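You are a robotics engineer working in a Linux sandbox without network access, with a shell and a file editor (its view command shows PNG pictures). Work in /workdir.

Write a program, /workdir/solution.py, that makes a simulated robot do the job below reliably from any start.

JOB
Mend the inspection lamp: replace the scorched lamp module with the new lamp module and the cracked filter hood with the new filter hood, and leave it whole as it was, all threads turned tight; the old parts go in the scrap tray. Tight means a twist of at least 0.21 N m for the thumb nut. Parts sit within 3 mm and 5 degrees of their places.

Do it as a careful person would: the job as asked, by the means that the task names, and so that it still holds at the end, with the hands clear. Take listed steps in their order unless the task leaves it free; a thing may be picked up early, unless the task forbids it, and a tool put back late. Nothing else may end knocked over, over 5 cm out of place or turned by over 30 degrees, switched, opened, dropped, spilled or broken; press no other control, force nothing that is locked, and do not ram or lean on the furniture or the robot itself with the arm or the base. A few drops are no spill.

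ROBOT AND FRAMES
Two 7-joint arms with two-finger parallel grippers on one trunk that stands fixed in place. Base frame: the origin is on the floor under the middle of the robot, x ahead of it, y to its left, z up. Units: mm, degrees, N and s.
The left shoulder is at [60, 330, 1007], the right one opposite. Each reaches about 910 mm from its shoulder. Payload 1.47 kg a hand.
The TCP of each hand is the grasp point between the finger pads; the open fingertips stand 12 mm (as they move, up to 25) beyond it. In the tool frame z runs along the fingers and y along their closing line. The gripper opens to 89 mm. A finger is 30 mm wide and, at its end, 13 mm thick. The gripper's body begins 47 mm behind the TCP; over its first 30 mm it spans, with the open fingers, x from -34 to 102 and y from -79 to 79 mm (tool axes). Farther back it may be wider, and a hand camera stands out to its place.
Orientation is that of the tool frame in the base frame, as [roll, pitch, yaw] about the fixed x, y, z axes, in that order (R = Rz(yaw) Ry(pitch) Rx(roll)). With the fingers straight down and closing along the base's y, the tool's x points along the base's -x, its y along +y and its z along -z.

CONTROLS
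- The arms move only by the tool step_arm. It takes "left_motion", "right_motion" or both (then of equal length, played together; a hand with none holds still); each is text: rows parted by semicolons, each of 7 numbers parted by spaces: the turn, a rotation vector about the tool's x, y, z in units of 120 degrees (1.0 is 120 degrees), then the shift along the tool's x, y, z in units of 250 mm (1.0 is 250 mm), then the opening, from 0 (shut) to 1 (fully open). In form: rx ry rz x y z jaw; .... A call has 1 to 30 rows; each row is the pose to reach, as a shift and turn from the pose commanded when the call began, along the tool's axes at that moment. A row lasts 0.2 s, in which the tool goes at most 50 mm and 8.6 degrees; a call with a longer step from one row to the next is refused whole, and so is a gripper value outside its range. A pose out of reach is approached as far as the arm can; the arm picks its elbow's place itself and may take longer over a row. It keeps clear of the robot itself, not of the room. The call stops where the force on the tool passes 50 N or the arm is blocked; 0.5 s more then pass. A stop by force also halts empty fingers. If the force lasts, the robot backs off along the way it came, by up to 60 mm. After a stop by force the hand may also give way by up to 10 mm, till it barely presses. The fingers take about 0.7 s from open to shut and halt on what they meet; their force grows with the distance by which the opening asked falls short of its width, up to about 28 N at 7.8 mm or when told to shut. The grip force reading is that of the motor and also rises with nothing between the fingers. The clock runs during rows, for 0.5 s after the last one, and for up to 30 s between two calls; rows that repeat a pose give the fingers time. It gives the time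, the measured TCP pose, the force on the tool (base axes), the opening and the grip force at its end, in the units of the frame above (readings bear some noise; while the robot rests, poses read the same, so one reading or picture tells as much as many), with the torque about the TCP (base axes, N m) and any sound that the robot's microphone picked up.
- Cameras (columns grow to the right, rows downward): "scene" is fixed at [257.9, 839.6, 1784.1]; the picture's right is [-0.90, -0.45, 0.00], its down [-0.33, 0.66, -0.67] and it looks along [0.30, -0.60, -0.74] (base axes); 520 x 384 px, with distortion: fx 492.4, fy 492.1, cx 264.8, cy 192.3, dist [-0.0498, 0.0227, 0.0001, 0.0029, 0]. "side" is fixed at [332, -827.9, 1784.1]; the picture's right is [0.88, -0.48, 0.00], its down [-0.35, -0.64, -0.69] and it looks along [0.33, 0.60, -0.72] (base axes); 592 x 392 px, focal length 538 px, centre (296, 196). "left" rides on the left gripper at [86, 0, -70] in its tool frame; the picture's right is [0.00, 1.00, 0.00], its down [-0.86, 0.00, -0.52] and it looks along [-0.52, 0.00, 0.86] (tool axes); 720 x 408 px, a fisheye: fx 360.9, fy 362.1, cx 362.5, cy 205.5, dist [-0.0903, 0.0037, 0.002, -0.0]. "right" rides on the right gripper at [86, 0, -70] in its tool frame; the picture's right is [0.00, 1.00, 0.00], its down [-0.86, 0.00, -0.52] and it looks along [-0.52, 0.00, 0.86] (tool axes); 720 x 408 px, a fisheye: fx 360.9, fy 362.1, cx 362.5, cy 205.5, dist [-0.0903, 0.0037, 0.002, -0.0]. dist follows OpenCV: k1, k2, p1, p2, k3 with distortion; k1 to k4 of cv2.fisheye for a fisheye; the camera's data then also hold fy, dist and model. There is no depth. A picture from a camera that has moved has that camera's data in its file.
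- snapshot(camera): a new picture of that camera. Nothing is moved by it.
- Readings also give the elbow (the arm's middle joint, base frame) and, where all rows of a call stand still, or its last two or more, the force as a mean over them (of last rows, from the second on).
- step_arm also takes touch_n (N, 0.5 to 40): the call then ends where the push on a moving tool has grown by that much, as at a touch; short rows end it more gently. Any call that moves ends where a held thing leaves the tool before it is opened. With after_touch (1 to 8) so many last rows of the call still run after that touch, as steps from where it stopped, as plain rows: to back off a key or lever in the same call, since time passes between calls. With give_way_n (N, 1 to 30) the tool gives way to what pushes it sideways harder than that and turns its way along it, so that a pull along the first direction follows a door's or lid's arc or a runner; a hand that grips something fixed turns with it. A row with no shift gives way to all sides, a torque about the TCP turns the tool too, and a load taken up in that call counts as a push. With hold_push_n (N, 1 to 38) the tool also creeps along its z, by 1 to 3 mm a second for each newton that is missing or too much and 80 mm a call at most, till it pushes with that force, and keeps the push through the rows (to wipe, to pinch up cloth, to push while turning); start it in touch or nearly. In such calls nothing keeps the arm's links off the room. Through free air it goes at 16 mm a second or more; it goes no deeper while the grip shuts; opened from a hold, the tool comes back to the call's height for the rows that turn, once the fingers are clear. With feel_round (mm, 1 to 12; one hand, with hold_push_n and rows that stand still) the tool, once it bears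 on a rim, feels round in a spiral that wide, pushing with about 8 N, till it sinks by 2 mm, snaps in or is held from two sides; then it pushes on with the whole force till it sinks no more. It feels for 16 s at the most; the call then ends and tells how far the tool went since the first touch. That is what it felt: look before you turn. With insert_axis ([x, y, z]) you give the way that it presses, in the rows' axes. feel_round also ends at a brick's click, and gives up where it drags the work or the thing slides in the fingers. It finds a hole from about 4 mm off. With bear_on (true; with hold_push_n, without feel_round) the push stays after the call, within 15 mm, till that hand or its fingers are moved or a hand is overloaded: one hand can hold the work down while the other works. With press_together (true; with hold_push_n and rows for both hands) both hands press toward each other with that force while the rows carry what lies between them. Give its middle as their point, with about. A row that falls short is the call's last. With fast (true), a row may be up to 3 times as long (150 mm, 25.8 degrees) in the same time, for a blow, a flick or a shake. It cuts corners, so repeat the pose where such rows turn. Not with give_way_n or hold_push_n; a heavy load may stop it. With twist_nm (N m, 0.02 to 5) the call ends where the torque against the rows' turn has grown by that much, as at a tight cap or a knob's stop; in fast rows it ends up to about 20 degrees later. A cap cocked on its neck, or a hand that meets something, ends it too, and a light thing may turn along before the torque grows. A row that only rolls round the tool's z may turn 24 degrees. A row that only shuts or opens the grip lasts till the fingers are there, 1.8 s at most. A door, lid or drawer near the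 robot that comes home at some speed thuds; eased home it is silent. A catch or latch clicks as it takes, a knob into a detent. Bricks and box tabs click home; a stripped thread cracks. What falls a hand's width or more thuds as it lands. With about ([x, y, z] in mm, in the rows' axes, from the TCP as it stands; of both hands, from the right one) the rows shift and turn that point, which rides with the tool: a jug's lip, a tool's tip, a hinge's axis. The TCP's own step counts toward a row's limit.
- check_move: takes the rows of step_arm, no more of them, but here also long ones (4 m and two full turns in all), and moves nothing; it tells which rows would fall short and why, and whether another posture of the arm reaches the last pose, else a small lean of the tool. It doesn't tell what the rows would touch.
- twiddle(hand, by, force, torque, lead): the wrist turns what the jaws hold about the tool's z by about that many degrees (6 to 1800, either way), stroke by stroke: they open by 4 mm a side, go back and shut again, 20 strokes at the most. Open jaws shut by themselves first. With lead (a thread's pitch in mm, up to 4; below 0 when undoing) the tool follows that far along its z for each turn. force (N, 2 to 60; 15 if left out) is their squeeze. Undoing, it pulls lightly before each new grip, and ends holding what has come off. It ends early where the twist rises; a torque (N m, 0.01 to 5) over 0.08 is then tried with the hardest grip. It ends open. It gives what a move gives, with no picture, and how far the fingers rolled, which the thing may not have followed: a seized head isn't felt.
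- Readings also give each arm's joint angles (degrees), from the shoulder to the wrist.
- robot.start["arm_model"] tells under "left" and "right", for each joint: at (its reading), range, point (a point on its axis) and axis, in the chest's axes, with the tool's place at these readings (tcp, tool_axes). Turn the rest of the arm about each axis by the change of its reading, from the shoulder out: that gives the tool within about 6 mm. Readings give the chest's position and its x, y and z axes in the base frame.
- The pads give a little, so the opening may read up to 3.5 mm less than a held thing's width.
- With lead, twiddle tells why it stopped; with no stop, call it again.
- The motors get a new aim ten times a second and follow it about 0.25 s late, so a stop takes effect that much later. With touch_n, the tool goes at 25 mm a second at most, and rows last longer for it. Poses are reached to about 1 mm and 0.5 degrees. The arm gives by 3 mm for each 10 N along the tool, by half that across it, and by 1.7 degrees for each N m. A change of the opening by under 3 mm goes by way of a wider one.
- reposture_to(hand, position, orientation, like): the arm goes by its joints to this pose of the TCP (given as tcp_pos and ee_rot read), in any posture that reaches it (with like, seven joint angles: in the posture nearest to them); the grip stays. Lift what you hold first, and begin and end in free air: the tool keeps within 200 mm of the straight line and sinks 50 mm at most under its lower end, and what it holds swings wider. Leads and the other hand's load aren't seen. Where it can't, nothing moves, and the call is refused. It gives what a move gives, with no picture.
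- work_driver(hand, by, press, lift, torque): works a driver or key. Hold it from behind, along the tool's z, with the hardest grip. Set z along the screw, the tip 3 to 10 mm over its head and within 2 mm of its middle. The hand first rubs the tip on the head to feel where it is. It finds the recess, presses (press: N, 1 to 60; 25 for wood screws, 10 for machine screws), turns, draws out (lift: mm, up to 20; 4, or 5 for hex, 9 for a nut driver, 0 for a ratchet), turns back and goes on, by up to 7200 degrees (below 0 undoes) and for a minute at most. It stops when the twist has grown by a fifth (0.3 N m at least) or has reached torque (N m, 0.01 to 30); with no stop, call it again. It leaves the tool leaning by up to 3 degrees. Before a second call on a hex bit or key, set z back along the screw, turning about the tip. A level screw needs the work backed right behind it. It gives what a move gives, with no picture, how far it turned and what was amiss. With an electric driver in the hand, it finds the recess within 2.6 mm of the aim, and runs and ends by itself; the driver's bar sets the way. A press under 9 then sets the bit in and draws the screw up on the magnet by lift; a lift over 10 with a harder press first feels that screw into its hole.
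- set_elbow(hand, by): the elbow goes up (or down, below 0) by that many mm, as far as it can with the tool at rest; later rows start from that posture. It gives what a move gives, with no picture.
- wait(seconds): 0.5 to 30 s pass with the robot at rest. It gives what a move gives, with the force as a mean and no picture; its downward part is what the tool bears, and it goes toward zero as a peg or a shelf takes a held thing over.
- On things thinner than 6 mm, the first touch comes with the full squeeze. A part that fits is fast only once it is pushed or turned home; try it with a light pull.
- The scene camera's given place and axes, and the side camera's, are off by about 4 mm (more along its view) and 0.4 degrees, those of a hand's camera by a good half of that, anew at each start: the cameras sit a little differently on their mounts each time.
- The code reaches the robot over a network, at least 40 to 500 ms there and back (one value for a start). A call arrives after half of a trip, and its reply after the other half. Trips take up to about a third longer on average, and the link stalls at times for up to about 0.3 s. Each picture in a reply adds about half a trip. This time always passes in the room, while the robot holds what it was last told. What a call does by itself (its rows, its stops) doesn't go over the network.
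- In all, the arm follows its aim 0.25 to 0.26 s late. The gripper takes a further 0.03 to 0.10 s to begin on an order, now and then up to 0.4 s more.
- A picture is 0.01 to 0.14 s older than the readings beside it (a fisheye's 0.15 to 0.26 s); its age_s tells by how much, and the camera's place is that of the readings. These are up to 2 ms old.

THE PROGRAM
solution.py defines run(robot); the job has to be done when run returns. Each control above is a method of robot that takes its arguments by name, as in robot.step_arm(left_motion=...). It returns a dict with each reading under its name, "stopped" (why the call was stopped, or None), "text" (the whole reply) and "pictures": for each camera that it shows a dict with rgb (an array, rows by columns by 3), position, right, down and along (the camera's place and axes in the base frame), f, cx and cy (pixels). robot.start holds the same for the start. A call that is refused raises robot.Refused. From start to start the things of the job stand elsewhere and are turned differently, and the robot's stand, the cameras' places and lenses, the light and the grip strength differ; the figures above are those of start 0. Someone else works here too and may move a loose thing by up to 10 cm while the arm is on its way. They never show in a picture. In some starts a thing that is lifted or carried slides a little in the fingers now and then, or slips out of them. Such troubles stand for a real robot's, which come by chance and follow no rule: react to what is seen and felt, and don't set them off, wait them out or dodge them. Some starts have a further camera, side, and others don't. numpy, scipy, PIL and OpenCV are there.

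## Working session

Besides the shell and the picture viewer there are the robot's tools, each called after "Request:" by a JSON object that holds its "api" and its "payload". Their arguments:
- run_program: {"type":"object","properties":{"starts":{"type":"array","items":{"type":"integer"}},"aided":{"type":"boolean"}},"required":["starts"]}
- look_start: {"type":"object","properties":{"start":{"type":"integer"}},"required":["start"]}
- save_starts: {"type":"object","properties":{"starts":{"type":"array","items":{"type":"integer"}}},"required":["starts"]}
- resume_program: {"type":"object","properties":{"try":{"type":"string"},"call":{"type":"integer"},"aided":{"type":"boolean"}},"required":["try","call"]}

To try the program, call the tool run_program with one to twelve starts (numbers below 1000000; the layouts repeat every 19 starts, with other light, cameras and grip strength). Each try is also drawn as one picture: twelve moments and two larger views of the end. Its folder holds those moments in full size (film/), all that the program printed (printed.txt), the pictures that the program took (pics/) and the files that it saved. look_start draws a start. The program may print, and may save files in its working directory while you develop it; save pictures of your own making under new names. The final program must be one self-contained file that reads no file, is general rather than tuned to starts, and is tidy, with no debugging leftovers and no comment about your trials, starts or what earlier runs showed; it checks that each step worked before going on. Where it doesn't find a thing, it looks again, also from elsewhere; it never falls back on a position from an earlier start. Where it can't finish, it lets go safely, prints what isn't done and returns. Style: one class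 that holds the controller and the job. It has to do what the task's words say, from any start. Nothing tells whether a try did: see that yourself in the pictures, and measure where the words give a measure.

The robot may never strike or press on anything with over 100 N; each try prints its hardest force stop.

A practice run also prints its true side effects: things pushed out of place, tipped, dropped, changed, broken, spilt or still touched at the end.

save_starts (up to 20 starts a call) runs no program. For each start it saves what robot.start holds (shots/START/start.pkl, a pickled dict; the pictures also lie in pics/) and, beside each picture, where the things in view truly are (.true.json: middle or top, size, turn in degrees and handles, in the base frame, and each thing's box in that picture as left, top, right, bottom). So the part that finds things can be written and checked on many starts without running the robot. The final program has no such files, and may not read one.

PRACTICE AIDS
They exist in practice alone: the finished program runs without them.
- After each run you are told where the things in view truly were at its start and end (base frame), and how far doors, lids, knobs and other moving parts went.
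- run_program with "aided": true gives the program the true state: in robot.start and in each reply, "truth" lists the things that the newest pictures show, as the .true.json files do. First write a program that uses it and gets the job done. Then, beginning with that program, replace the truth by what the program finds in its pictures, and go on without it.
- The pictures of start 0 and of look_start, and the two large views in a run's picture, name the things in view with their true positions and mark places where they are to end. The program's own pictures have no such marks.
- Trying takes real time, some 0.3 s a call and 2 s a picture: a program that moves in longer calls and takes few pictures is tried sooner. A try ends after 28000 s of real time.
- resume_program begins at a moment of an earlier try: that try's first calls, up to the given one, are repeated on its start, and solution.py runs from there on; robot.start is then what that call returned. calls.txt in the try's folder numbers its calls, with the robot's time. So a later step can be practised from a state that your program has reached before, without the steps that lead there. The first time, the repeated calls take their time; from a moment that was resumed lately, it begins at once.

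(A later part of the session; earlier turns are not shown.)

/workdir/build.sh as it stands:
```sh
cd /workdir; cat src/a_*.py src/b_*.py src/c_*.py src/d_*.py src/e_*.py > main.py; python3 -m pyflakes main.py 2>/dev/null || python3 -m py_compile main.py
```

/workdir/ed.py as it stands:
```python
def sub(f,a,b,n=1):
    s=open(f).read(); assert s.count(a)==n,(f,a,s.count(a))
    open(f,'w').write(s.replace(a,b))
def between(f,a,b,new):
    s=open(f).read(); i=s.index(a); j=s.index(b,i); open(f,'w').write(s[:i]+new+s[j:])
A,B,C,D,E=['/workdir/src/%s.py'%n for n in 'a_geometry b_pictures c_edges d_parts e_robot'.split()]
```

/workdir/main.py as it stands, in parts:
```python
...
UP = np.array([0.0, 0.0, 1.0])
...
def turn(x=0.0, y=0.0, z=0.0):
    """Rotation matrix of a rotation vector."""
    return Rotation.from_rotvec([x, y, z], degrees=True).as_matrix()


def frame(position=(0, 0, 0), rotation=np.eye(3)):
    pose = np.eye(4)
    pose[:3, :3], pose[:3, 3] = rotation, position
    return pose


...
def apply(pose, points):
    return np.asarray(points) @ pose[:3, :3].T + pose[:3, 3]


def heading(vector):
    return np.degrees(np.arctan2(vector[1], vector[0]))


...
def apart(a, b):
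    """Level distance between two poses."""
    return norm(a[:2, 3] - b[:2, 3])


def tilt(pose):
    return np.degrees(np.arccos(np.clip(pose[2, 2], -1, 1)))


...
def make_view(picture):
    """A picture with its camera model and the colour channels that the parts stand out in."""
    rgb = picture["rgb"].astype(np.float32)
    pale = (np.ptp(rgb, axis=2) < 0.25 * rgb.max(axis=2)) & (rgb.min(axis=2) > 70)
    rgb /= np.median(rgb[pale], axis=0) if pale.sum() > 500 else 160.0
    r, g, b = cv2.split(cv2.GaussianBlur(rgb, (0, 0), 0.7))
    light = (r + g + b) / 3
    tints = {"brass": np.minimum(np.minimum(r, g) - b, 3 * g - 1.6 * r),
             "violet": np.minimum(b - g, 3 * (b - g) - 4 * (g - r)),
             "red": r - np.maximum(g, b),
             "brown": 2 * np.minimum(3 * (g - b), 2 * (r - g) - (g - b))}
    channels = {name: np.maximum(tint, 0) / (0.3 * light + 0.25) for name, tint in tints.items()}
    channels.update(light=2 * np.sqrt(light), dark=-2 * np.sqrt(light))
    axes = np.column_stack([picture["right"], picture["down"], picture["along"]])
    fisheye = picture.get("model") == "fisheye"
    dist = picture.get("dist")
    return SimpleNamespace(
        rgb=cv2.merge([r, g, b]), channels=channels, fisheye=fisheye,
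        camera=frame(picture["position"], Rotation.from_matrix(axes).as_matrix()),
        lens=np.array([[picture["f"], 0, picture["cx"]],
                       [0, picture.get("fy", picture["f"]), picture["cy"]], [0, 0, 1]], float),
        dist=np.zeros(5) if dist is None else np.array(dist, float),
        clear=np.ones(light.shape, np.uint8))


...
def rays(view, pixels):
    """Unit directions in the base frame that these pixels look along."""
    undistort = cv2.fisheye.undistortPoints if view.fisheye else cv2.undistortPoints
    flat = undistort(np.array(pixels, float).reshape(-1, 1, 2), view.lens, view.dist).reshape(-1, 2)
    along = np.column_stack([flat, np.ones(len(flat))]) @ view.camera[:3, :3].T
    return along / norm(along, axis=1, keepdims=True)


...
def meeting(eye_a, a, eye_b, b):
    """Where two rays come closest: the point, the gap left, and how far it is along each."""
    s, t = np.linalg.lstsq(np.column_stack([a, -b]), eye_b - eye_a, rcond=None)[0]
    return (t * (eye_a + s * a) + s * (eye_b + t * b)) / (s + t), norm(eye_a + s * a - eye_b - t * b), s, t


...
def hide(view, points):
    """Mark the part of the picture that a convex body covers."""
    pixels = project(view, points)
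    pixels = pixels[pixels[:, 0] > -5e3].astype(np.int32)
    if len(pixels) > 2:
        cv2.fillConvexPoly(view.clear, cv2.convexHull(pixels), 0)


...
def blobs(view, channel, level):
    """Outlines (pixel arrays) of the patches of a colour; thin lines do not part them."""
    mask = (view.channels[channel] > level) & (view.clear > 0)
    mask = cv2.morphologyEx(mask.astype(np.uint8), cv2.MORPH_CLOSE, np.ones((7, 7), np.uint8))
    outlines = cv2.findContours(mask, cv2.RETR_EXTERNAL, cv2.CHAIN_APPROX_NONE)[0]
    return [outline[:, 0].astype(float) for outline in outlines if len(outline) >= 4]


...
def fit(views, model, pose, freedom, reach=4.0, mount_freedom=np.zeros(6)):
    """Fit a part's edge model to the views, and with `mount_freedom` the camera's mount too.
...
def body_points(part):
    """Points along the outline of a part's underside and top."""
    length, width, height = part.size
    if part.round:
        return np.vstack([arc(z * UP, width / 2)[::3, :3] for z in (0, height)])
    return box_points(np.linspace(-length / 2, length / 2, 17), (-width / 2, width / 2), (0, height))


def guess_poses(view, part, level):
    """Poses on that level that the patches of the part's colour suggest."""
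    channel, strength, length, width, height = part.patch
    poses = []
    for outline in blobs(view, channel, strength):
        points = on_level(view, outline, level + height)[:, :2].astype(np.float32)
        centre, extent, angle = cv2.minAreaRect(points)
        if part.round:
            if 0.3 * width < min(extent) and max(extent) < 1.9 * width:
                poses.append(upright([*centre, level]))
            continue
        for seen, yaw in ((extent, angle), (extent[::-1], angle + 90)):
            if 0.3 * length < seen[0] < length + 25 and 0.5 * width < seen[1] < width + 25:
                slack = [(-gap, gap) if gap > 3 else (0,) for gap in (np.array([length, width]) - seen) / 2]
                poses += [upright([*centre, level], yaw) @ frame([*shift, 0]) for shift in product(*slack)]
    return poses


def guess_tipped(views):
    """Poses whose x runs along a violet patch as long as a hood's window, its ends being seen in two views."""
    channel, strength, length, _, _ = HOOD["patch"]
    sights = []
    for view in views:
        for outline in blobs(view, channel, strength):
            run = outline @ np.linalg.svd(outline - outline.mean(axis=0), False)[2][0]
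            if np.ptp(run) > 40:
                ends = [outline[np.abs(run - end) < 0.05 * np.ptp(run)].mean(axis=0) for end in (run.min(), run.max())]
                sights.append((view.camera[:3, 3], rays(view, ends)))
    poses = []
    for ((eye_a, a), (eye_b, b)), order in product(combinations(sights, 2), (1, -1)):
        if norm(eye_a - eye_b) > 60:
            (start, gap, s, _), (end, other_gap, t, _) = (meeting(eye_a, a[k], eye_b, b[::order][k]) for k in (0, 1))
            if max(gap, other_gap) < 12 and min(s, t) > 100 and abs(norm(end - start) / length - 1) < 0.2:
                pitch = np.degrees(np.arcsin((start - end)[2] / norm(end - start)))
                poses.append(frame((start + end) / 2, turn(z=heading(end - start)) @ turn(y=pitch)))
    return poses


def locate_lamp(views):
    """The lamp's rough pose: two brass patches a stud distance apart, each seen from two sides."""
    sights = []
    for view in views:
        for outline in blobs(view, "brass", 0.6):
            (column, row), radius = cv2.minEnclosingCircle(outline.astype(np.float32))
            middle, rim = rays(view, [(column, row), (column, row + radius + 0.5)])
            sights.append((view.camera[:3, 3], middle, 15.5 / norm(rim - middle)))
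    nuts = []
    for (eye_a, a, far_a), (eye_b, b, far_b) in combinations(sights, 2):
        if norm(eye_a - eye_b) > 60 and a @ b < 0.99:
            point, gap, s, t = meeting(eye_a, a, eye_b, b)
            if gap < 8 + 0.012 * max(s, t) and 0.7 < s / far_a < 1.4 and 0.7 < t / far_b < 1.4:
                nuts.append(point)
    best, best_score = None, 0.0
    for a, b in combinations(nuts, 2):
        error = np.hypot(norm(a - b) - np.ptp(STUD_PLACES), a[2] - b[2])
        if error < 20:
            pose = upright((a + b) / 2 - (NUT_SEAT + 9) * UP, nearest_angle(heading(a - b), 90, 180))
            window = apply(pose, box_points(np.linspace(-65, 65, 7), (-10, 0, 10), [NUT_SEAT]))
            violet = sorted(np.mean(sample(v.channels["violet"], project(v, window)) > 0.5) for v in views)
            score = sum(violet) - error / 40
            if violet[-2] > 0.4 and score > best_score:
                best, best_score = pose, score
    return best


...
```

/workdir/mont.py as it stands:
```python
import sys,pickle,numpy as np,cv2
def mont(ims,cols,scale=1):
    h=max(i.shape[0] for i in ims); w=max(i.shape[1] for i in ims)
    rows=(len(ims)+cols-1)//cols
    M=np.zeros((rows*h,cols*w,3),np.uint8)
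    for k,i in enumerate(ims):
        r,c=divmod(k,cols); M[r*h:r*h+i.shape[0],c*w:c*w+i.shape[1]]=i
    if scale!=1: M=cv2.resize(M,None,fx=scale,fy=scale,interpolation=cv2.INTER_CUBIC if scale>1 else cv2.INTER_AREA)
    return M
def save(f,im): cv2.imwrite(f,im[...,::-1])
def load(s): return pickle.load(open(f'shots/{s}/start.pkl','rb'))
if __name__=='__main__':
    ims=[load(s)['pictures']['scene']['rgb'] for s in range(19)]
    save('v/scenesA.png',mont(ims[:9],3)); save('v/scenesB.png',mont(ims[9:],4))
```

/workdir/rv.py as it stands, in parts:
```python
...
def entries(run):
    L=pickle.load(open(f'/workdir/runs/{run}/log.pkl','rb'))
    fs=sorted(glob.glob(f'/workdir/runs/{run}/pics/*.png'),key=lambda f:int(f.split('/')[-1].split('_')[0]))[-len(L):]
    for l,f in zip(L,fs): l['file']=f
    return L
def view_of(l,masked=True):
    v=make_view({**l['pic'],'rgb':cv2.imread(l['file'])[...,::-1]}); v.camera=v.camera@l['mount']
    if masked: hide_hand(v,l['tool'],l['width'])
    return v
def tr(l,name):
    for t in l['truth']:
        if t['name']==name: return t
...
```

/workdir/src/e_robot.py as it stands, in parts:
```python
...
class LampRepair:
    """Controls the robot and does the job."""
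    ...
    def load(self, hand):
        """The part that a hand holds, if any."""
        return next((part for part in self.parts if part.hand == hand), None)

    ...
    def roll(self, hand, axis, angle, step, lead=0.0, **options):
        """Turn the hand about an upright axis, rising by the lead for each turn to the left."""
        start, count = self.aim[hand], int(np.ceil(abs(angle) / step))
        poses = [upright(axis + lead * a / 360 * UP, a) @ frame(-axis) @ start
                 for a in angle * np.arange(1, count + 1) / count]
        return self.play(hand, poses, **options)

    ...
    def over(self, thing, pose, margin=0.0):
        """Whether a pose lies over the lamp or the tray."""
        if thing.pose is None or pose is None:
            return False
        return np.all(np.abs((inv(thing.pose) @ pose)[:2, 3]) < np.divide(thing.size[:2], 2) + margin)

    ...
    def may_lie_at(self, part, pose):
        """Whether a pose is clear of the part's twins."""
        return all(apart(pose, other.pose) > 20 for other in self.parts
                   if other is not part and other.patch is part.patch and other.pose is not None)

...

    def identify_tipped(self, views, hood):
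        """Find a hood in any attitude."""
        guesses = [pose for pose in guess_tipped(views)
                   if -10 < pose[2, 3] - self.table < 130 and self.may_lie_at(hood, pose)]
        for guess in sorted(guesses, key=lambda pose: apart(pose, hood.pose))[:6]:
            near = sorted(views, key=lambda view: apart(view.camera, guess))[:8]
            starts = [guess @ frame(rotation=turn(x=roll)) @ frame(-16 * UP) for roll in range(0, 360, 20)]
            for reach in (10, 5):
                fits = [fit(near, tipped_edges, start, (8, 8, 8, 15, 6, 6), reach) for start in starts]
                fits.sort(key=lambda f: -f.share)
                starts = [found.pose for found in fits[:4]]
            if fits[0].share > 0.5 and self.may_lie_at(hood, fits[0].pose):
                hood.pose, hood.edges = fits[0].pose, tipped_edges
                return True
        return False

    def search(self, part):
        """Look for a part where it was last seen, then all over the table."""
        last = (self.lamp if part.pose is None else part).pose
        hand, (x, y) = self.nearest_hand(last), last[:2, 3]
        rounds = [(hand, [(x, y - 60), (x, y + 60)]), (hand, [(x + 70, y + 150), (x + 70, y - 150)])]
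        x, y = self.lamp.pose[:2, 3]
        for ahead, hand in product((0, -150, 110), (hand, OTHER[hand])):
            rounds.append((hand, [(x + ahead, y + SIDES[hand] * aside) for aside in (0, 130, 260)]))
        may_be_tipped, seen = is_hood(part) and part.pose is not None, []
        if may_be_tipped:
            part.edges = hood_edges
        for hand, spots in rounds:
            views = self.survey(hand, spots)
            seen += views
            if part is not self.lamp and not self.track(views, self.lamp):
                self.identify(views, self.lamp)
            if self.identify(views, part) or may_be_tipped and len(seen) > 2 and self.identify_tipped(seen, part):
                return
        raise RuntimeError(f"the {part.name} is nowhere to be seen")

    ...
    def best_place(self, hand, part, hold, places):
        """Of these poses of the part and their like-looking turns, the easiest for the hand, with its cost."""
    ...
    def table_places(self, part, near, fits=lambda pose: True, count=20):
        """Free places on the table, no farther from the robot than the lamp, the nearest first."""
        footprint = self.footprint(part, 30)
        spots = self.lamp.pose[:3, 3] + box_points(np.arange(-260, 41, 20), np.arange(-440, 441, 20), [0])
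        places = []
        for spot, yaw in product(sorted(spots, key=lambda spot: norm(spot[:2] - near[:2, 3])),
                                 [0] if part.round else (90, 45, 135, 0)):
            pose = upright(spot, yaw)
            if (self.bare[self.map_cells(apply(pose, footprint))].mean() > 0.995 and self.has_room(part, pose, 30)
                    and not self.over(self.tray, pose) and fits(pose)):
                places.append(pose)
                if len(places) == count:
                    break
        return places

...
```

View /workdir/v/t.png

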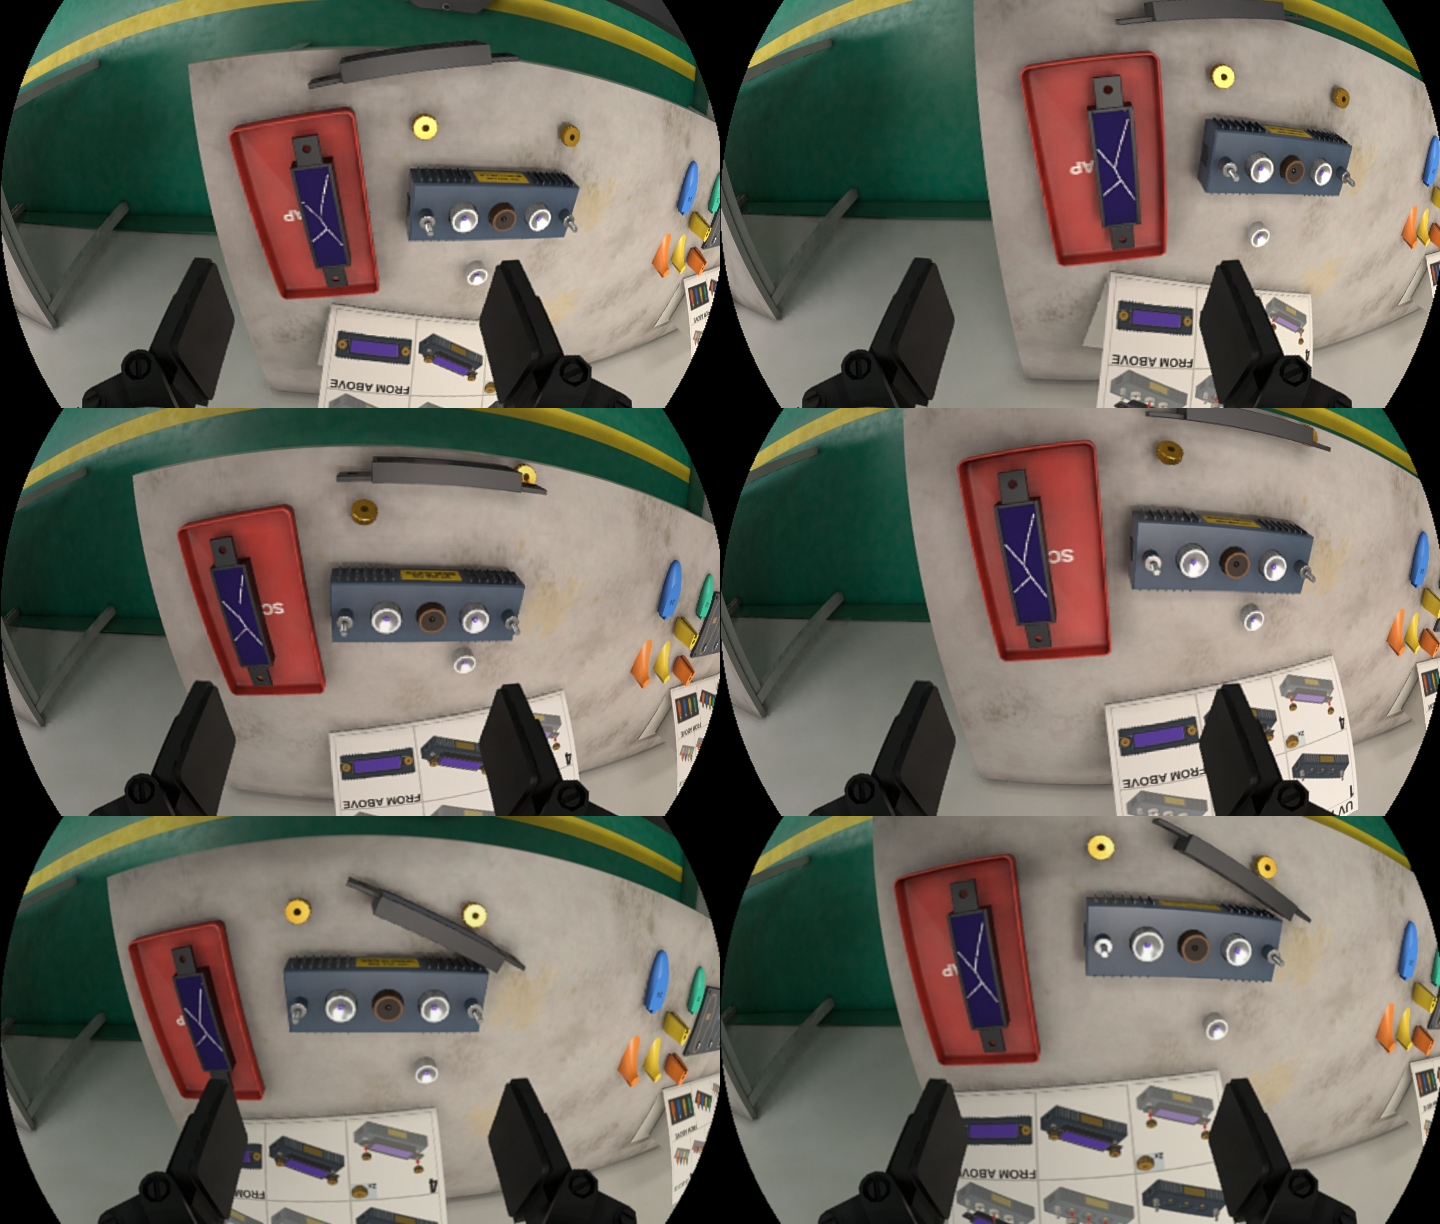

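```bash
cd /workdir && python3 - <<'EOF'
from ed import *
sub(B,'''    channels.update(light=2 * np.sqrt(light), dark=-2 * np.sqrt(light))
''','''    colour = np.ptp([r, g, b], axis=0)
    channels.update(light=2 * np.sqrt(light), dark=-2 * np.sqrt(light), grey=np.minimum(0.6 - light, light / 5 - colour))
''')
between(D,'def guess_tipped(','    poses = []\n    for ((eye_a','''def guess_tipped(views, channel, strength, length):
    """Poses whose x runs along a patch of about that length, its ends being seen in two views."""
    sights = []
    for view in views:
        for outline in blobs(view, channel, strength):
            run = outline @ np.linalg.svd(outline - outline.mean(axis=0), False)[2][0]
            if np.ptp(run) > 40:
                ends = [outline[np.abs(run - end) < 0.05 * np.ptp(run)].mean(axis=0) for end in (run.min(), run.max())]
                sights.append((view.camera[:3, 3], rays(view, ends)))
''')
sub(E,'''        guesses = [pose for pose in guess_tipped(views)
''','''        guesses = [pose for patch in (("violet", 0.6, 146), ("grey", 0.0, 215)) for pose in guess_tipped(views, *patch)
''')
EOF
bash build.sh; cat > tip2.py <<'E'
from rv import *
import time,sys
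class R:
    def __init__(s): s.start=pickle.load(open('/workdir/shots/3/start.pkl','rb'))
def state(l):
    s=LampRepair(R()); s.lamp.pose=l['lamp']
    for p,(n,pose,hand,hold,seat) in zip(s.parts,l['parts']): p.pose,p.hand,p.hold,p.seat=pose,hand,hold,seat
    return s
if __name__=='__main__':
  ims=[]
  for r in sys.argv[1:]:
    L=entries(r); k=0
    while k<len(L):
        if not L[k]['tag'].endswith('search'): k+=1; continue
        j=k
        while j<len(L) and L[j]['tag']==L[k]['tag']: j+=1
        G=L[k:j]; k=j; t=[tr(l,'filter hood') for l in G if tr(l,'filter hood')]
        if not t or t[0]['tilt']<4: continue
        t=t[0]; V=[view_of(l) for l in G]; ims.append(np.dstack([(V[0].channels['grey']>0)*255]*3).astype(np.uint8))
        for n in (2,4,7,10,13,22):
            if n>len(V): break
            s=state(G[0]); t0=time.process_time(); ok=s.identify_tipped(V[:n],s.new_hood); p=s.new_hood.pose
            if ok:
                f=fit(V[:n],tipped_edges,p,(1,1,1,1,1,1),2)
                print(r,n,'err',apply(p,11*UP)-t['centre'],'tilt',t['tilt'],round(tilt(p)),'share %.2f'%f.share,'%.1fs'%(time.process_time()-t0)); break
        if not ok: print(r,n,'NOT FOUND',t['centre'],t['tilt'])
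  save('v/t.png',mont(ims[:12],3,0.6))
E
python3 tip2.py 024_start14 027_start{14,3,8,16,10,2}
```

```text
024_start14 4 err [ 0.7 -0.3  0.4] tilt 115 113 share 0.69 1.0s
027_start14 2 err [ 0.7 -0.2 -1.3] tilt 30 29 share 0.91 0.5s
027_start14 2 err [-193.1   40.4   18.7] tilt 180 75 share 0.52 0.5s
027_start3 2 err [ 0.7 -0.8  0.2] tilt 171 172 share 0.82 0.5s
027_start3 4 err [-0.3 -0.5 -0.6] tilt 26 26 share 0.85 1.0s
027_start3 2 err [ 0.7 -0.7  0.4] tilt 171 172 share 0.86 0.5s
027_start3 22 NOT FOUND [535.0, 83.0, 830.0] 24
027_start3 2 err [-0.1 -1.6  1.5] tilt 180 180 share 0.90 0.5s
027_start8 2 err [-0.1 -0.8 -0.1] tilt 9 9 share 0.90 0.5s
027_start8 4 err [-0.7 -1.  -0.8] tilt 90 90 share 0.65 1.0s
027_start16 2 err [0.5 0.7 0.4] tilt 180 180 share 0.79 0.6s
027_start16 2 err [ 0.8  0.7 -0.5] tilt 180 179 share 0.81 0.5s
027_start16 2 err [ 0.9  1.3 -0.9] tilt 173 173 share 0.84 0.5s
027_start16 2 err [ 0.2  0.5 -0.2] tilt 180 180 share 0.83 0.5s
027_start16 2 err [ 0.6  1.  -0.4] tilt 180 180 share 0.83 0.5s
027_start10 2 err [ 1.7 -0.5  0.7] tilt 171 172 share 0.82 0.5s
027_start10 4 err [-0.6  0.7 -1.2] tilt 27 27 share 0.85 1.0s
027_start10 2 err [-0.2  0.4  1.7] tilt 180 178 share 0.75 0.5s
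027_start10 2 err [0.5 1.  0.1] tilt 168 168 share 0.90 0.5s
027_start10 2 err [ 1.2 -0.6  1. ] tilt 180 179 share 0.82 0.5s
027_start10 2 err [108.4  -3.   17.1] tilt 180 63 share 0.69 0.5s
027_start10 2 err [ 1.5 -0.5 -0.2] tilt 90 89 share 0.78 0.5s
027_start2 2 err [ 0.   0.1 -0.1] tilt 90 90 share 0.88 0.5s
027_start2 22 NOT FOUND [397.0, -78.0, 765.0] 90
```

```bash
cd /workdir && cat > tip3.py <<'E'
from tip2 import *
def groups(r):
    L=entries(r); k=0
    while k<len(L):
        if not L[k]['tag'].endswith('search'): k+=1; continue
        j=k
        while j<len(L) and L[j]['tag']==L[k]['tag']: j+=1
        G=L[k:j]; k=j; t=[tr(l,'filter hood') for l in G if tr(l,'filter hood')]
        if t and t[0]['tilt']>=4: yield G,t[0]
if __name__=='__main__':
  ims=[]
  for r,tl,c in (('027_start3',24,535),('027_start2',90,397)):
    for G,t in groups(r):
        if t['tilt']==tl and t['centre'][0]==c:
            V=[view_of(l) for l in G]; print(r,len(G),t)
            for patch in (("violet", 0.6, 146), ("grey", 0.0, 215)):
                print([(p[:3,3].round(),round(heading(p[:,0])),round(tilt(p))) for p in guess_tipped(V[:7],*patch) if norm(p[:3,3]-t['centre'])<60])
            for k in (0,1):
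                ims.append(np.clip(V[k].rgb*160,0,255).astype(np.uint8)); im=ims[-1]
                for o in blobs(V[k],'grey',0): cv2.polylines(im,[o.astype(np.int32)],True,(255,255,0))
            break
  save('v/t.png',mont(ims,2))
E
python3 tip3.py;  grep -n "DROP" runs/027_start3/trace.txt
```

```text
027_start3 19 {'name': 'filter hood', 'centre': [535.0, 83.0, 830.0], 'size': [226.0, 50.0, 22.0], 'yaw': -156.0, 'tilt': 24, 'foot_top_z': [810.0, 850.0]}
[]
[]
027_start2 22 {'name': 'filter hood', 'centre': [397.0, -78.0, 765.0], 'size': [226.0, 50.0, 22.0], 'yaw': -113.0, 'tilt': 90, 'foot_top_z': [740.0, 790.0]}
[]
[]
62: 126.5 DROP
226: 339.3 DROP
297: 433.3 DROP
378: 550.5 DROP
510: 705.1 DROP
615: 876.0 DROP
```

View /workdir/v/t.png

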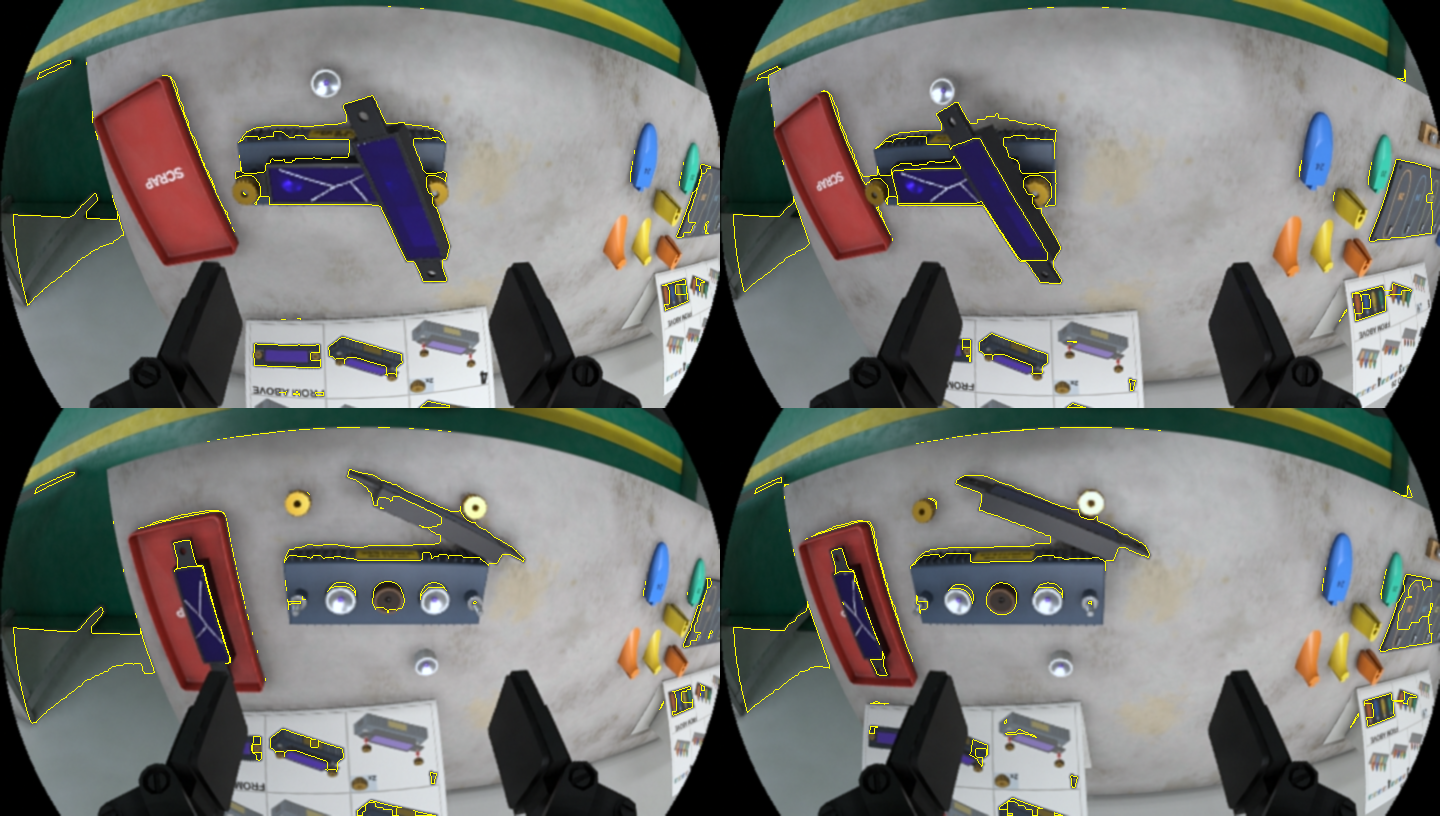

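```bash
cd /workdir && python3 - <<'EOF'
from ed import *
between(D,'    poses = []\n    for ((eye_a','def locate_lamp(','''    poses = []
    for ((eye_a, a), (eye_b, b)), order in product(combinations(sights, 2), (1, -1)):
        if norm(eye_a - eye_b) > 60:
            (start, gap, s, _), (end, other_gap, t, _) = (meeting(eye_a, a[k], eye_b, b[::order][k]) for k in (0, 1))
            if max(gap, other_gap) < 12 and min(s, t) > 100 and 0.65 < norm(end - start) / length < 1.15:
                along = (end - start) / norm(end - start)
                for middle in (start + length / 2 * along, end - length / 2 * along):
                    if all(norm(middle - pose[:3, 3]) > 10 for pose in poses):
                        poses.append(frame(middle, turn(z=heading(along)) @ turn(y=-np.degrees(np.arcsin(along[2])))))
    return poses


''')
sub(D,'"""Poses whose x runs along a patch of about that length, its ends being seen in two views."""','"""Poses whose x runs along a patch of that length, of which two views show all or most."""')
between(E,'    def identify_tipped(','    def search(','''    def identify_tipped(self, views, hood):
        """Find a hood in any attitude, by its window or else by its grey body beside the lamp."""
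        beside = [SimpleNamespace(**{**vars(view), "clear": view.clear.copy()}) for view in views]
        for view in beside:
            hide(view, apply(self.lamp.pose, body_points(self.lamp) * 1.05))
        for guesses in (guess_tipped(views, "violet", 0.6, 142), guess_tipped(beside, "grey", 0.0, 218)):
            guesses = [pose for pose in guesses if -10 < pose[2, 3] - self.table < 130 and self.may_lie_at(hood, pose)]
            guesses.sort(key=lambda pose: apart(pose, hood.pose))
            fits = [fit_tipped(views, guess) for guess in guesses[:6]]
            fits = [found for found in fits if found.share > 0.55 and self.may_lie_at(hood, found.pose)]
            if fits:
                hood.pose, hood.edges = max(fits, key=lambda f: f.share).pose, tipped_edges
                return True
        return False

''')
sub(D,'def locate_lamp(','''def fit_tipped(views, guess):
    """The best fit of a hood that lies along the guess, whatever its roll."""
    views = sorted(views, key=lambda view: apart(view.camera, guess))[:6]
    starts = [guess @ frame(rotation=turn(x=roll)) @ frame(-16 * UP) for roll in range(0, 360, 20)]
    for reach in (10, 5):
        fits = [fit(views, tipped_edges, start, (8, 8, 8, 15, 6, 6), reach) for start in starts]
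        fits.sort(key=lambda f: -f.share)
        starts = [found.pose for found in fits[:4]]
    return fits[0]


def locate_lamp(''')
sub(E,'''        """Free places on the table, no farther from the robot than the lamp, the nearest first."""''','''        """Free places on the table, no farther than the lamp and in reach of a holding hand; the nearest first."""''')
sub(E,'''                    and not self.over(self.tray, pose) and fits(pose)):''','''                    and not self.over(self.tray, pose) and fits(pose)
                    and (not part.hand or self.best_place(part.hand, part, part.hold, [pose])[1] is not None)):''')
sub(B,'0.6 - light','0.62 - light')
sub('tip2.py','(2,4,7,10,13,22)','(4,7,10,13,22)')
sub('tip2.py','V=[view_of(l) for l in G];','G=[l for l in G if tr(l,"filter hood") is None or tr(l,"filter hood")["centre"]==t["centre"]]; V=[view_of(l) for l in G];')
sub('tip2.py','if n>len(V): break','if n>len(V) and n>4: break')
EOF
bash build.sh; python3 tip2.py 024_start14 027_start{14,3,8,16,10,2}; sed -n 126,226p runs/027_start3/trace.txt | grep -v "    \. " | sed -E 's/(\[[01]\.[0-9]+ [0-9]+\] ?)*(\[[01]\.[0-9]+ [0-9]+\])$/\2/' | cut -c1-150 | head -60
```

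```text
024_start14 4 err [ 0.7 -0.3  0.5] tilt 115 113 share 0.68 5.3s
027_start14 4 err [ 0.6 -0.3 -1.1] tilt 30 30 share 0.86 5.3s
027_start14 4 err [ 0.8  0.4 -0.2] tilt 180 180 share 0.86 4.4s
027_start3 4 err [ 0.4 -0.8  0.6] tilt 171 172 share 0.82 4.0s
027_start3 4 err [-0.3 -0.5 -0.6] tilt 26 26 share 0.85 4.3s
027_start3 4 err [-0.  -0.7  1.5] tilt 171 172 share 0.85 4.0s
027_start3 22 NOT FOUND [535.0, 83.0, 830.0] 24
027_start3 4 err [ 0.1 -1.6  1.1] tilt 180 180 share 0.90 2.7s
027_start8 4 err [ 0.1 -0.9 -0.3] tilt 9 9 share 0.90 4.4s
027_start8 4 err [213.5 861.3 -15.4] tilt 90 178 share 0.68 3.9s
027_start16 4 err [0.4 0.8 0.5] tilt 180 180 share 0.83 5.2s
027_start16 4 err [0.6 0.8 0. ] tilt 180 179 share 0.84 5.2s
027_start16 4 err [ 0.2  1.1 -0. ] tilt 173 173 share 0.86 3.5s
027_start16 4 err [ 0.2  0.5 -0. ] tilt 180 180 share 0.85 3.5s
027_start16 4 err [0.1 1.  0.3] tilt 180 180 share 0.86 5.1s
027_start10 4 err [ 1.6 -0.4  0.8] tilt 171 172 share 0.83 4.3s
027_start10 4 err [-0.6  0.7 -1.2] tilt 27 27 share 0.85 5.2s
027_start10 4 err [-0.2  0.5  1.8] tilt 180 178 share 0.79 5.1s
027_start10 4 err [0.3 1.  0.4] tilt 168 167 share 0.91 4.4s
027_start10 4 err [ 1.3 -0.5  0.9] tilt 180 179 share 0.85 4.4s
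027_start10 4 err [ 1.3 -0.7  0.7] tilt 180 180 share 0.89 5.2s
027_start10 4 err [ 1.6 -0.5 -0.9] tilt 90 90 share 0.78 8.2s
027_start2 4 err [-0.3 -0.   0.4] tilt 90 90 share 0.89 2.6s
027_start2 4 err [-0.2 -0.6 -0.3] tilt 90 90 share 0.76 5.2s
 217.3 <track True new hood at [509.7 194.9 751.2] err [ 0.7 -0.1  0.2] tilt 0/0 dyaw 0.2 00 44] [1.00 76]
 222.7 <track True new hood at [509.3 195.3 751.2] err [0.3 0.3 0.2] tilt 0/0 dyaw 0.2 00 44] [1.00 76]
 226.9 <track True new hood at [509.5 195.5 751.2] err [0.5 0.5 0.2] tilt 0/0 dyaw 0.2 44 22] [0.95 72]
 230.8 >search new hood
 238.7 <track True lamp at [531.   15.2 782.1] err [1.  0.2 0.1] tilt 0/0 dyaw 0.2 90] [0.97 391]
 238.7 <identify True new hood at [510.  194.4 750.6] err [ 1.  -0.6 -0.4] tilt 0/0 dyaw 0.2 51] [0.99 150]
 238.7 <search None new hood at [510.  194.4 750.6] err [ 1.  -0.6 -0.4] tilt 0/0 dyaw 0.2 
 238.7 <close_on False new hood at [510.  194.4 750.6] err [ 1.  -0.6 -0.4] tilt 0/0 dyaw 0.2 
 238.7 <fetch False new hood at [510.  194.4 750.6] err [ 1.  -0.6 -0.4] tilt 0/0 dyaw 0.2 
 238.7 >fetch new hood
 238.7  plan ('left', 0, (0, 16, 3.0)) 0.0s
 238.7 >close_on new hood
 242.5 <track True new hood at [509.9 195.  750.6] err [ 0.9  0.  -0.4] tilt 0/0 dyaw 0.2 50] [0.99 75]
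 248.0 <track True new hood at [509.8 195.  750.6] err [ 0.8  0.  -0.4] tilt 0/0 dyaw 0.2 150] [0.99 75]
 252.2 <track True new hood at [509.9 195.2 750.6] err [ 0.9  0.2 -0.4] tilt 0/0 dyaw 0.2  150] [0.96 73]
 256.0 >search new hood
 264.0 <track True lamp at [531.1  15.2 782.1] err [1.1 0.2 0.1] tilt 0/0 dyaw 0.2 92] [0.97 392]
 264.0 <identify True new hood at [510.3 194.5 750.6] err [ 1.3 -0.5 -0.4] tilt 0/0 dyaw 0.2 52] [0.99 151]
 264.0 <search None new hood at [510.3 194.5 750.6] err [ 1.3 -0.5 -0.4] tilt 0/0 dyaw 0.2 
 264.0 <close_on False new hood at [510.3 194.5 750.6] err [ 1.3 -0.5 -0.4] tilt 0/0 dyaw 0.2 
 264.0 <fetch False new hood at [510.3 194.5 750.6] err [ 1.3 -0.5 -0.4] tilt 0/0 dyaw 0.2 
 264.0 >fetch new hood
 264.0  plan ('left', 0, (0, 16, 3.0)) 0.0s
 264.0 >close_on new hood
 267.8 <track True new hood at [509.8 195.  750.6] err [ 0.8 -0.  -0.4] tilt 0/0 dyaw 0.1 52] [0.97 74]
 273.1 <track True new hood at [509.7 195.2 750.6] err [ 0.7  0.2 -0.4] tilt 0/0 dyaw 0.2 152] [0.99 75]
 277.3 <track True new hood at [509.9 195.3 750.6] err [ 0.9  0.3 -0.4] tilt 0/0 dyaw 0.1  151] [0.97 74]
 281.1 >search new hood
 289.0 <track True lamp at [531.   15.3 782.1] err [1.  0.3 0.1] tilt 0/0 dyaw 0.2 93] [0.97 392]
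 289.0 <identify True new hood at [509.9 194.3 750.6] err [ 0.9  0.3 -0.4] tilt 0/0 dyaw 0.2 52] [0.99 151]
 289.0 <search None new hood at [509.9 194.3 750.6] err [ 0.9  0.3 -0.4] tilt 0/0 dyaw 0.2 
 289.0 <close_on False new hood at [509.9 194.3 750.6] err [ 0.9  0.3 -0.4] tilt 0/0 dyaw 0.2 
 289.0 <fetch False new hood at [509.9 194.3 750.6] err [ 0.9  0.3 -0.4] tilt 0/0 dyaw 0.2 
 289.0 >fetch new hood
 289.0  plan ('left', 0, (0, 16, 3.0)) 0.0s
 289.0 >close_on new hood
 292.9 <track True new hood at [509.9 194.7 750.6] err [ 0.9  0.7 -0.4] tilt 0/0 dyaw 0.2 51] [1.00 76]
 298.4 <track True new hood at [509.7 195.  750.6] err [ 0.7  1.  -0.4] tilt 0/0 dyaw 0.2 151] [0.99 75]
 302.6 <track True new hood at [509.9 195.1 750.6] err [ 0.9  1.1 -0.4] tilt 0/0 dyaw 0.3  151] [0.97 74]
 306.3 >search new hood
 314.4 <track True lamp at [530.9  15.2 782.1] err [0.9 0.2 0.1] tilt 0/0 dyaw 0.2 83] [0.95 385]
 314.4 <identify True new hood at [510.1 194.2 750.6] err [ 0.1 -0.8 -0.4] tilt 0/0 dyaw 0.2 52] [0.99 150]
 314.4 <search None new hood at [510.1 194.2 750.6] err [ 0.1 -0.8 -0.4] tilt 0/0 dyaw 0.2 
 314.4 <close_on False new hood at [510.1 194.2 750.6] err [ 0.1 -0.8 -0.4] tilt 0/0 dyaw 0.2 
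 314.4 <fetch False new hood at [510.1 194.2 750.6] err [ 0.1 -0.8 -0.4] tilt 0/0 dyaw 0.2 
 314.4 >fetch new hood
 314.4  plan ('left', 0, (0, 16, 3.0)) 0.0s
 314.4 >close_on new hood
 318.0 <track True new hood at [510.1 194.8 750.6] err [ 0.1 -0.2 -0.4] tilt 0/0 dyaw 0.2 49] [1.00 76]
 323.4 <track True new hood at [509.7 195.  750.6] err [-0.3 -0.  -0.4] tilt 0/0 dyaw 0.2 150] [0.99 75]
 327.6 <track True new hood at [510.  195.1 750.6] err [ 0.   0.1 -0.4] tilt 0/0 dyaw 0.2  150] [0.97 72]
 330.4 <close_on True new hood at [510.  195.1 750.6] err [ 0.   0.1 -0.4] tilt 0/0 dyaw 0.2 
 330.4 >lift new hood
 335.7 <sits_well True new hood at [508.6 193.3 864.7] err [ 0.6 -1.7 -3.3] tilt 0/16 dyaw 0.3 hold [ 0.5 -0.3 37. ] 79 60] [0.66 50]
 335.7 <lift True new hood at [508.6 193.3 864.7] err [ 0.6 -1.7 -3.3] tilt 0/16 dyaw 0.3 hold [ 0.5 -0.3 37. ] 
 335.7 <fetch True new hood at [508.6 193.3 864.7] err [ 0.6 -1.7 -3.3] tilt 0/16 dyaw 0.3 hold [ 0.5 -0.3 37. ] 
 339.3 DROP
```

```bash
cd /workdir && sed -n 126,226p runs/027_start3/trace.txt | grep  "    \. .* l n=1 " | cut -c1-110; grep -h " plan (" runs/02[134]_start*/trace.txt | sed -E "s/.*, \((.*)\)\) .*/\1/" | sort | uniq -c | sort -rn; sed -n 510,612p runs/027_start3/trace.txt | grep  "plan\|n=1 \|stopped" | cut -c1-130 | head -30
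```

```text
 228.0    . 135 l n=1  z=773.5 w=68.5 F=[ 0.1 -0.5  0.5] Mz=0.01   q=[ -62   58   73  128  -59   46 -132]
 229.7    . 136 l n=1  z=773.6 w=52.6 F=[ 0.3 -0.8  3.4] Mz=-0.05   q=[ -62   58   73  128  -59   46 -132]
 230.8    . 137 l n=1  z=772.4 w=67.8 F=[-0.7 -0.7  0.3] Mz=-0.03   q=[ -62   58   73  128  -59   46 -132]
 253.3    . 154 l n=1  z=773.3 w=67.5 F=[ 0.5 -0.3 -0.1] Mz=-0.03   q=[ -64   64   76  127  -64   51 -130]
 255.0    . 155 l n=1  z=773.4 w=52.6 F=[-0.5  0.5 -0.3] Mz=-0.01   q=[ -64   64   76  127  -64   51 -130]
 256.0    . 156 l n=1  z=773.4 w=67.7 F=[-0.3 -0.6 -0.8] Mz=-0.03   q=[ -64   64   76  127  -64   51 -130]
 278.4    . 173 l n=1  z=773.0 w=67.7 F=[ 0.5  0.7 -0.2] Mz=-0.01   q=[ -65   68   78  127  -68   55 -127]
 280.1    . 174 l n=1  z=773.1 w=52.6 F=[ 0.1 -0.8  0.6] Mz=0.04   q=[ -65   68   78  127  -68   55 -127]
 281.1    . 175 l n=1  z=773.1 w=67.7 F=[ 0.2  0.2 -0.9] Mz=0.00   q=[ -65   68   78  127  -68   55 -127]
 303.8    . 192 l n=1  z=772.1 w=67.7 F=[ 0.9  0.  -0.2] Mz=0.03   q=[ -65   73   80  126  -71   59 -126]
 305.3    . 193 l n=1  z=772.3 w=52.5 F=[ 0.3 -0.6  0.3] Mz=-0.01   q=[ -65   73   80  126  -71   59 -126]
 306.3    . 194 l n=1  z=772.3 w=67.9 F=[ 0.4 -0.7 -0.1] Mz=0.01   q=[ -65   73   80  126  -71   59 -126]
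 328.7    . 211 l n=1  z=773.0 w=68.0 F=[-0.3  0.6  0.6] Mz=0.03   q=[ -66   78   83  126  -75   64 -125]
 330.4    . 212 l n=1  z=772.9 w=52.4 F=[-0.2  0.  -0.1] Mz=0.02   q=[ -66   78   83  126  -75   64 -125]
 339.3    . 218 l n=1  z=888.1 w=69.6 F=[-0.1  0.6  0.2] Mz=0.02   q=[ -11   64   79   80  -62   85 -108]
    122 0, 0, 3.0
     67 0, 0, 10.5
      3 15, 0, 2.5
      2 20, 8, 3.0
      1 10, 0, 3.0
      1 -15, 0, 2.5
 794.1  plan ('right', -156, (0, 0, 3, -54, 0)) 0.0s
 814.6    . 541 r n=1  z=843.9 w=63.5 F=[-0.5  0.1 -0.3] Mz=0.01   q=[  2  58  50  72 -21  59  19]
 816.5    . 542 r n=1  z=843.9 w=49.9 F=[-0.7  0.2 -0.9] Mz=0.01   q=[  2  58  50  72 -21  59  19]
 839.1    . 556 r n=7 {'touch_n': 4} z=766.3 w=49.9 F=[1.  0.8 0.5] Mz=-0.01 stopped in row 7 (right hand): the force on the tool 
 840.1    . 557 r n=1  z=766.2 w=64.3 F=[ 0.6  0.  -0.2] Mz=0.04   q=[  20   66   56   72  -55   68 -102]
 843.2  plan ('left', 0, (0, 16, 3.0)) 0.0s
 864.4    . 571 l n=1  z=772.7 w=67.5 F=[ 0.6 -0.1  0.4] Mz=-0.01   q=[ -67   98   91  125  -87   83 -123]
 866.4    . 572 l n=1  z=772.9 w=52.2 F=[1.  0.  0.4] Mz=-0.05   q=[ -67   98   91  125  -87   83 -123]
```

```bash
cd /workdir && grep -A26 "plan ('left', 0, (0, 16" runs/027_start3/trace.txt | tail -14 | cut -c1-150; grep -A22 "(20, 8, 3.0)" runs/024_start7/trace.txt | tail -10 | cut -c1-150
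```

```text
 869.0    . 573 l n=10 {'touch_n': 8} z=797.1 w=52.2 F=[ 0.5 -0.2 -1.4] Mz=-0.01   q=[ -66   97   95  124  -85   85 -122]
 870.8    . 574 l n=5  z=889.4 w=52.2 F=[ 0.2 -0.2 -0.9] Mz=0.02   q=[ -64   91  106  121  -74   91 -121]
 871.9 <sits_well True new hood at [513.3 194.3 864.2] err [ 0.3 -1.7 -2.8] tilt 0/16 dyaw -0.2 hold [-1.  -0.3 36.9] 76 58] [0.76 58] [0.76 58] [0.76
 871.9 <lift True new hood at [513.3 194.3 864.2] err [ 0.3 -1.7 -2.8] tilt 0/16 dyaw -0.2 hold [-1.  -0.3 36.9] 
 871.9 <fetch True new hood at [513.3 194.3 864.2] err [ 0.3 -1.7 -2.8] tilt 0/16 dyaw -0.2 hold [-1.  -0.3 36.9] 
 875.0    . 577 l n=11  z=889.0 w=52.2 F=[ 0.2  0.2 -1.8] Mz=-0.01   q=[-18  72  94  97 -71  91 -21]
 876.0    . 578 l n=1  z=889.1 w=69.5 F=[-0.8  0.5 -0.1] Mz=0.02   q=[-18  72  94  97 -71  91 -21]
 876.0 DROP
 877.1 >search new hood
 882.3    . 581 l n=18  z=1058.1 w=69.5 F=[-0.2  0.2  0. ] Mz=0.02   q=[ -86   93  144  123  -57  135 -101]
 885.8    . 582 r n=13  z=1069.7 w=88.8 F=[0.3 0.3 0. ] Mz=0.02   q=[ -66   34  121  112  -29   88 -119]
 888.8    . 585 r n=5  z=1068.5 w=88.8 F=[-0.3  0.8 -0.2] Mz=0.00   q=[ -28   19   87   96  -19   83 -119]
 889.9 <track True lamp at [530.2  14.3 782.1] err [ 0.2 -0.7  0.1] tilt 0/0 dyaw 0.1  58] [0.59 45] [0.96 388] [0.96 387] [0.96 387]
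 889.9 <identify False new hood at [487.1 -31.8 863.1] err [ 81.1 -27.8 112.1] tilt 180/0 dyaw -16.9 44] [0.97 148] [0.97 148] [0.97 148] [0.97 148]
 663.8 >lift new hood
 666.8    . 340 l n=10 {'touch_n': 8} z=798.6 w=51.7 F=[-0.4 -0.2 -1.2] Mz=-0.01   q=[-12  86  80  48 -68  67 -57]
 668.8    . 341 l n=5  z=888.5 w=51.7 F=[ 0.6  0.6 -1.1] Mz=0.01   q=[-10  78  81  43 -63  75 -58]
 670.3 <sits_well True new hood at [782.4  83.2 866.1] err [ 0.4  0.2 -0.9] tilt 0 dyaw 0.1 hold [-6.8  0.7 33.8] 91 51] [0.91 51] [0.91 51] [0.91 51]
 670.3 <lift True new hood at [782.4  83.2 866.1] err [ 0.4  0.2 -0.9] tilt 0 dyaw 0.1 hold [-6.8  0.7 33.8] 
 670.3 <fetch True new hood at [782.4  83.2 866.1] err [ 0.4  0.2 -0.9] tilt 0 dyaw 0.1 hold [-6.8  0.7 33.8] 
 670.3 >measure lamp
 673.5    . 344 l n=8  z=896.3 w=51.7 F=[ 0.6  0.4 -0.8] Mz=0.01   q=[-31  73  90  95 -65  70 -26]
 676.9    . 347 l n=2  z=914.2 w=51.7 F=[ 0.6  0.2 -1.4] Mz=0.00   q=[-22  71  88  87 -63  71 -25]
 678.4 <track True lamp at [679.  -83.4 782.1] err [-1.   0.6  0.1] tilt 0 dyaw 0.2 65] [0.54 468] [0.54 466] [0.54 465] [0.54 468]
```

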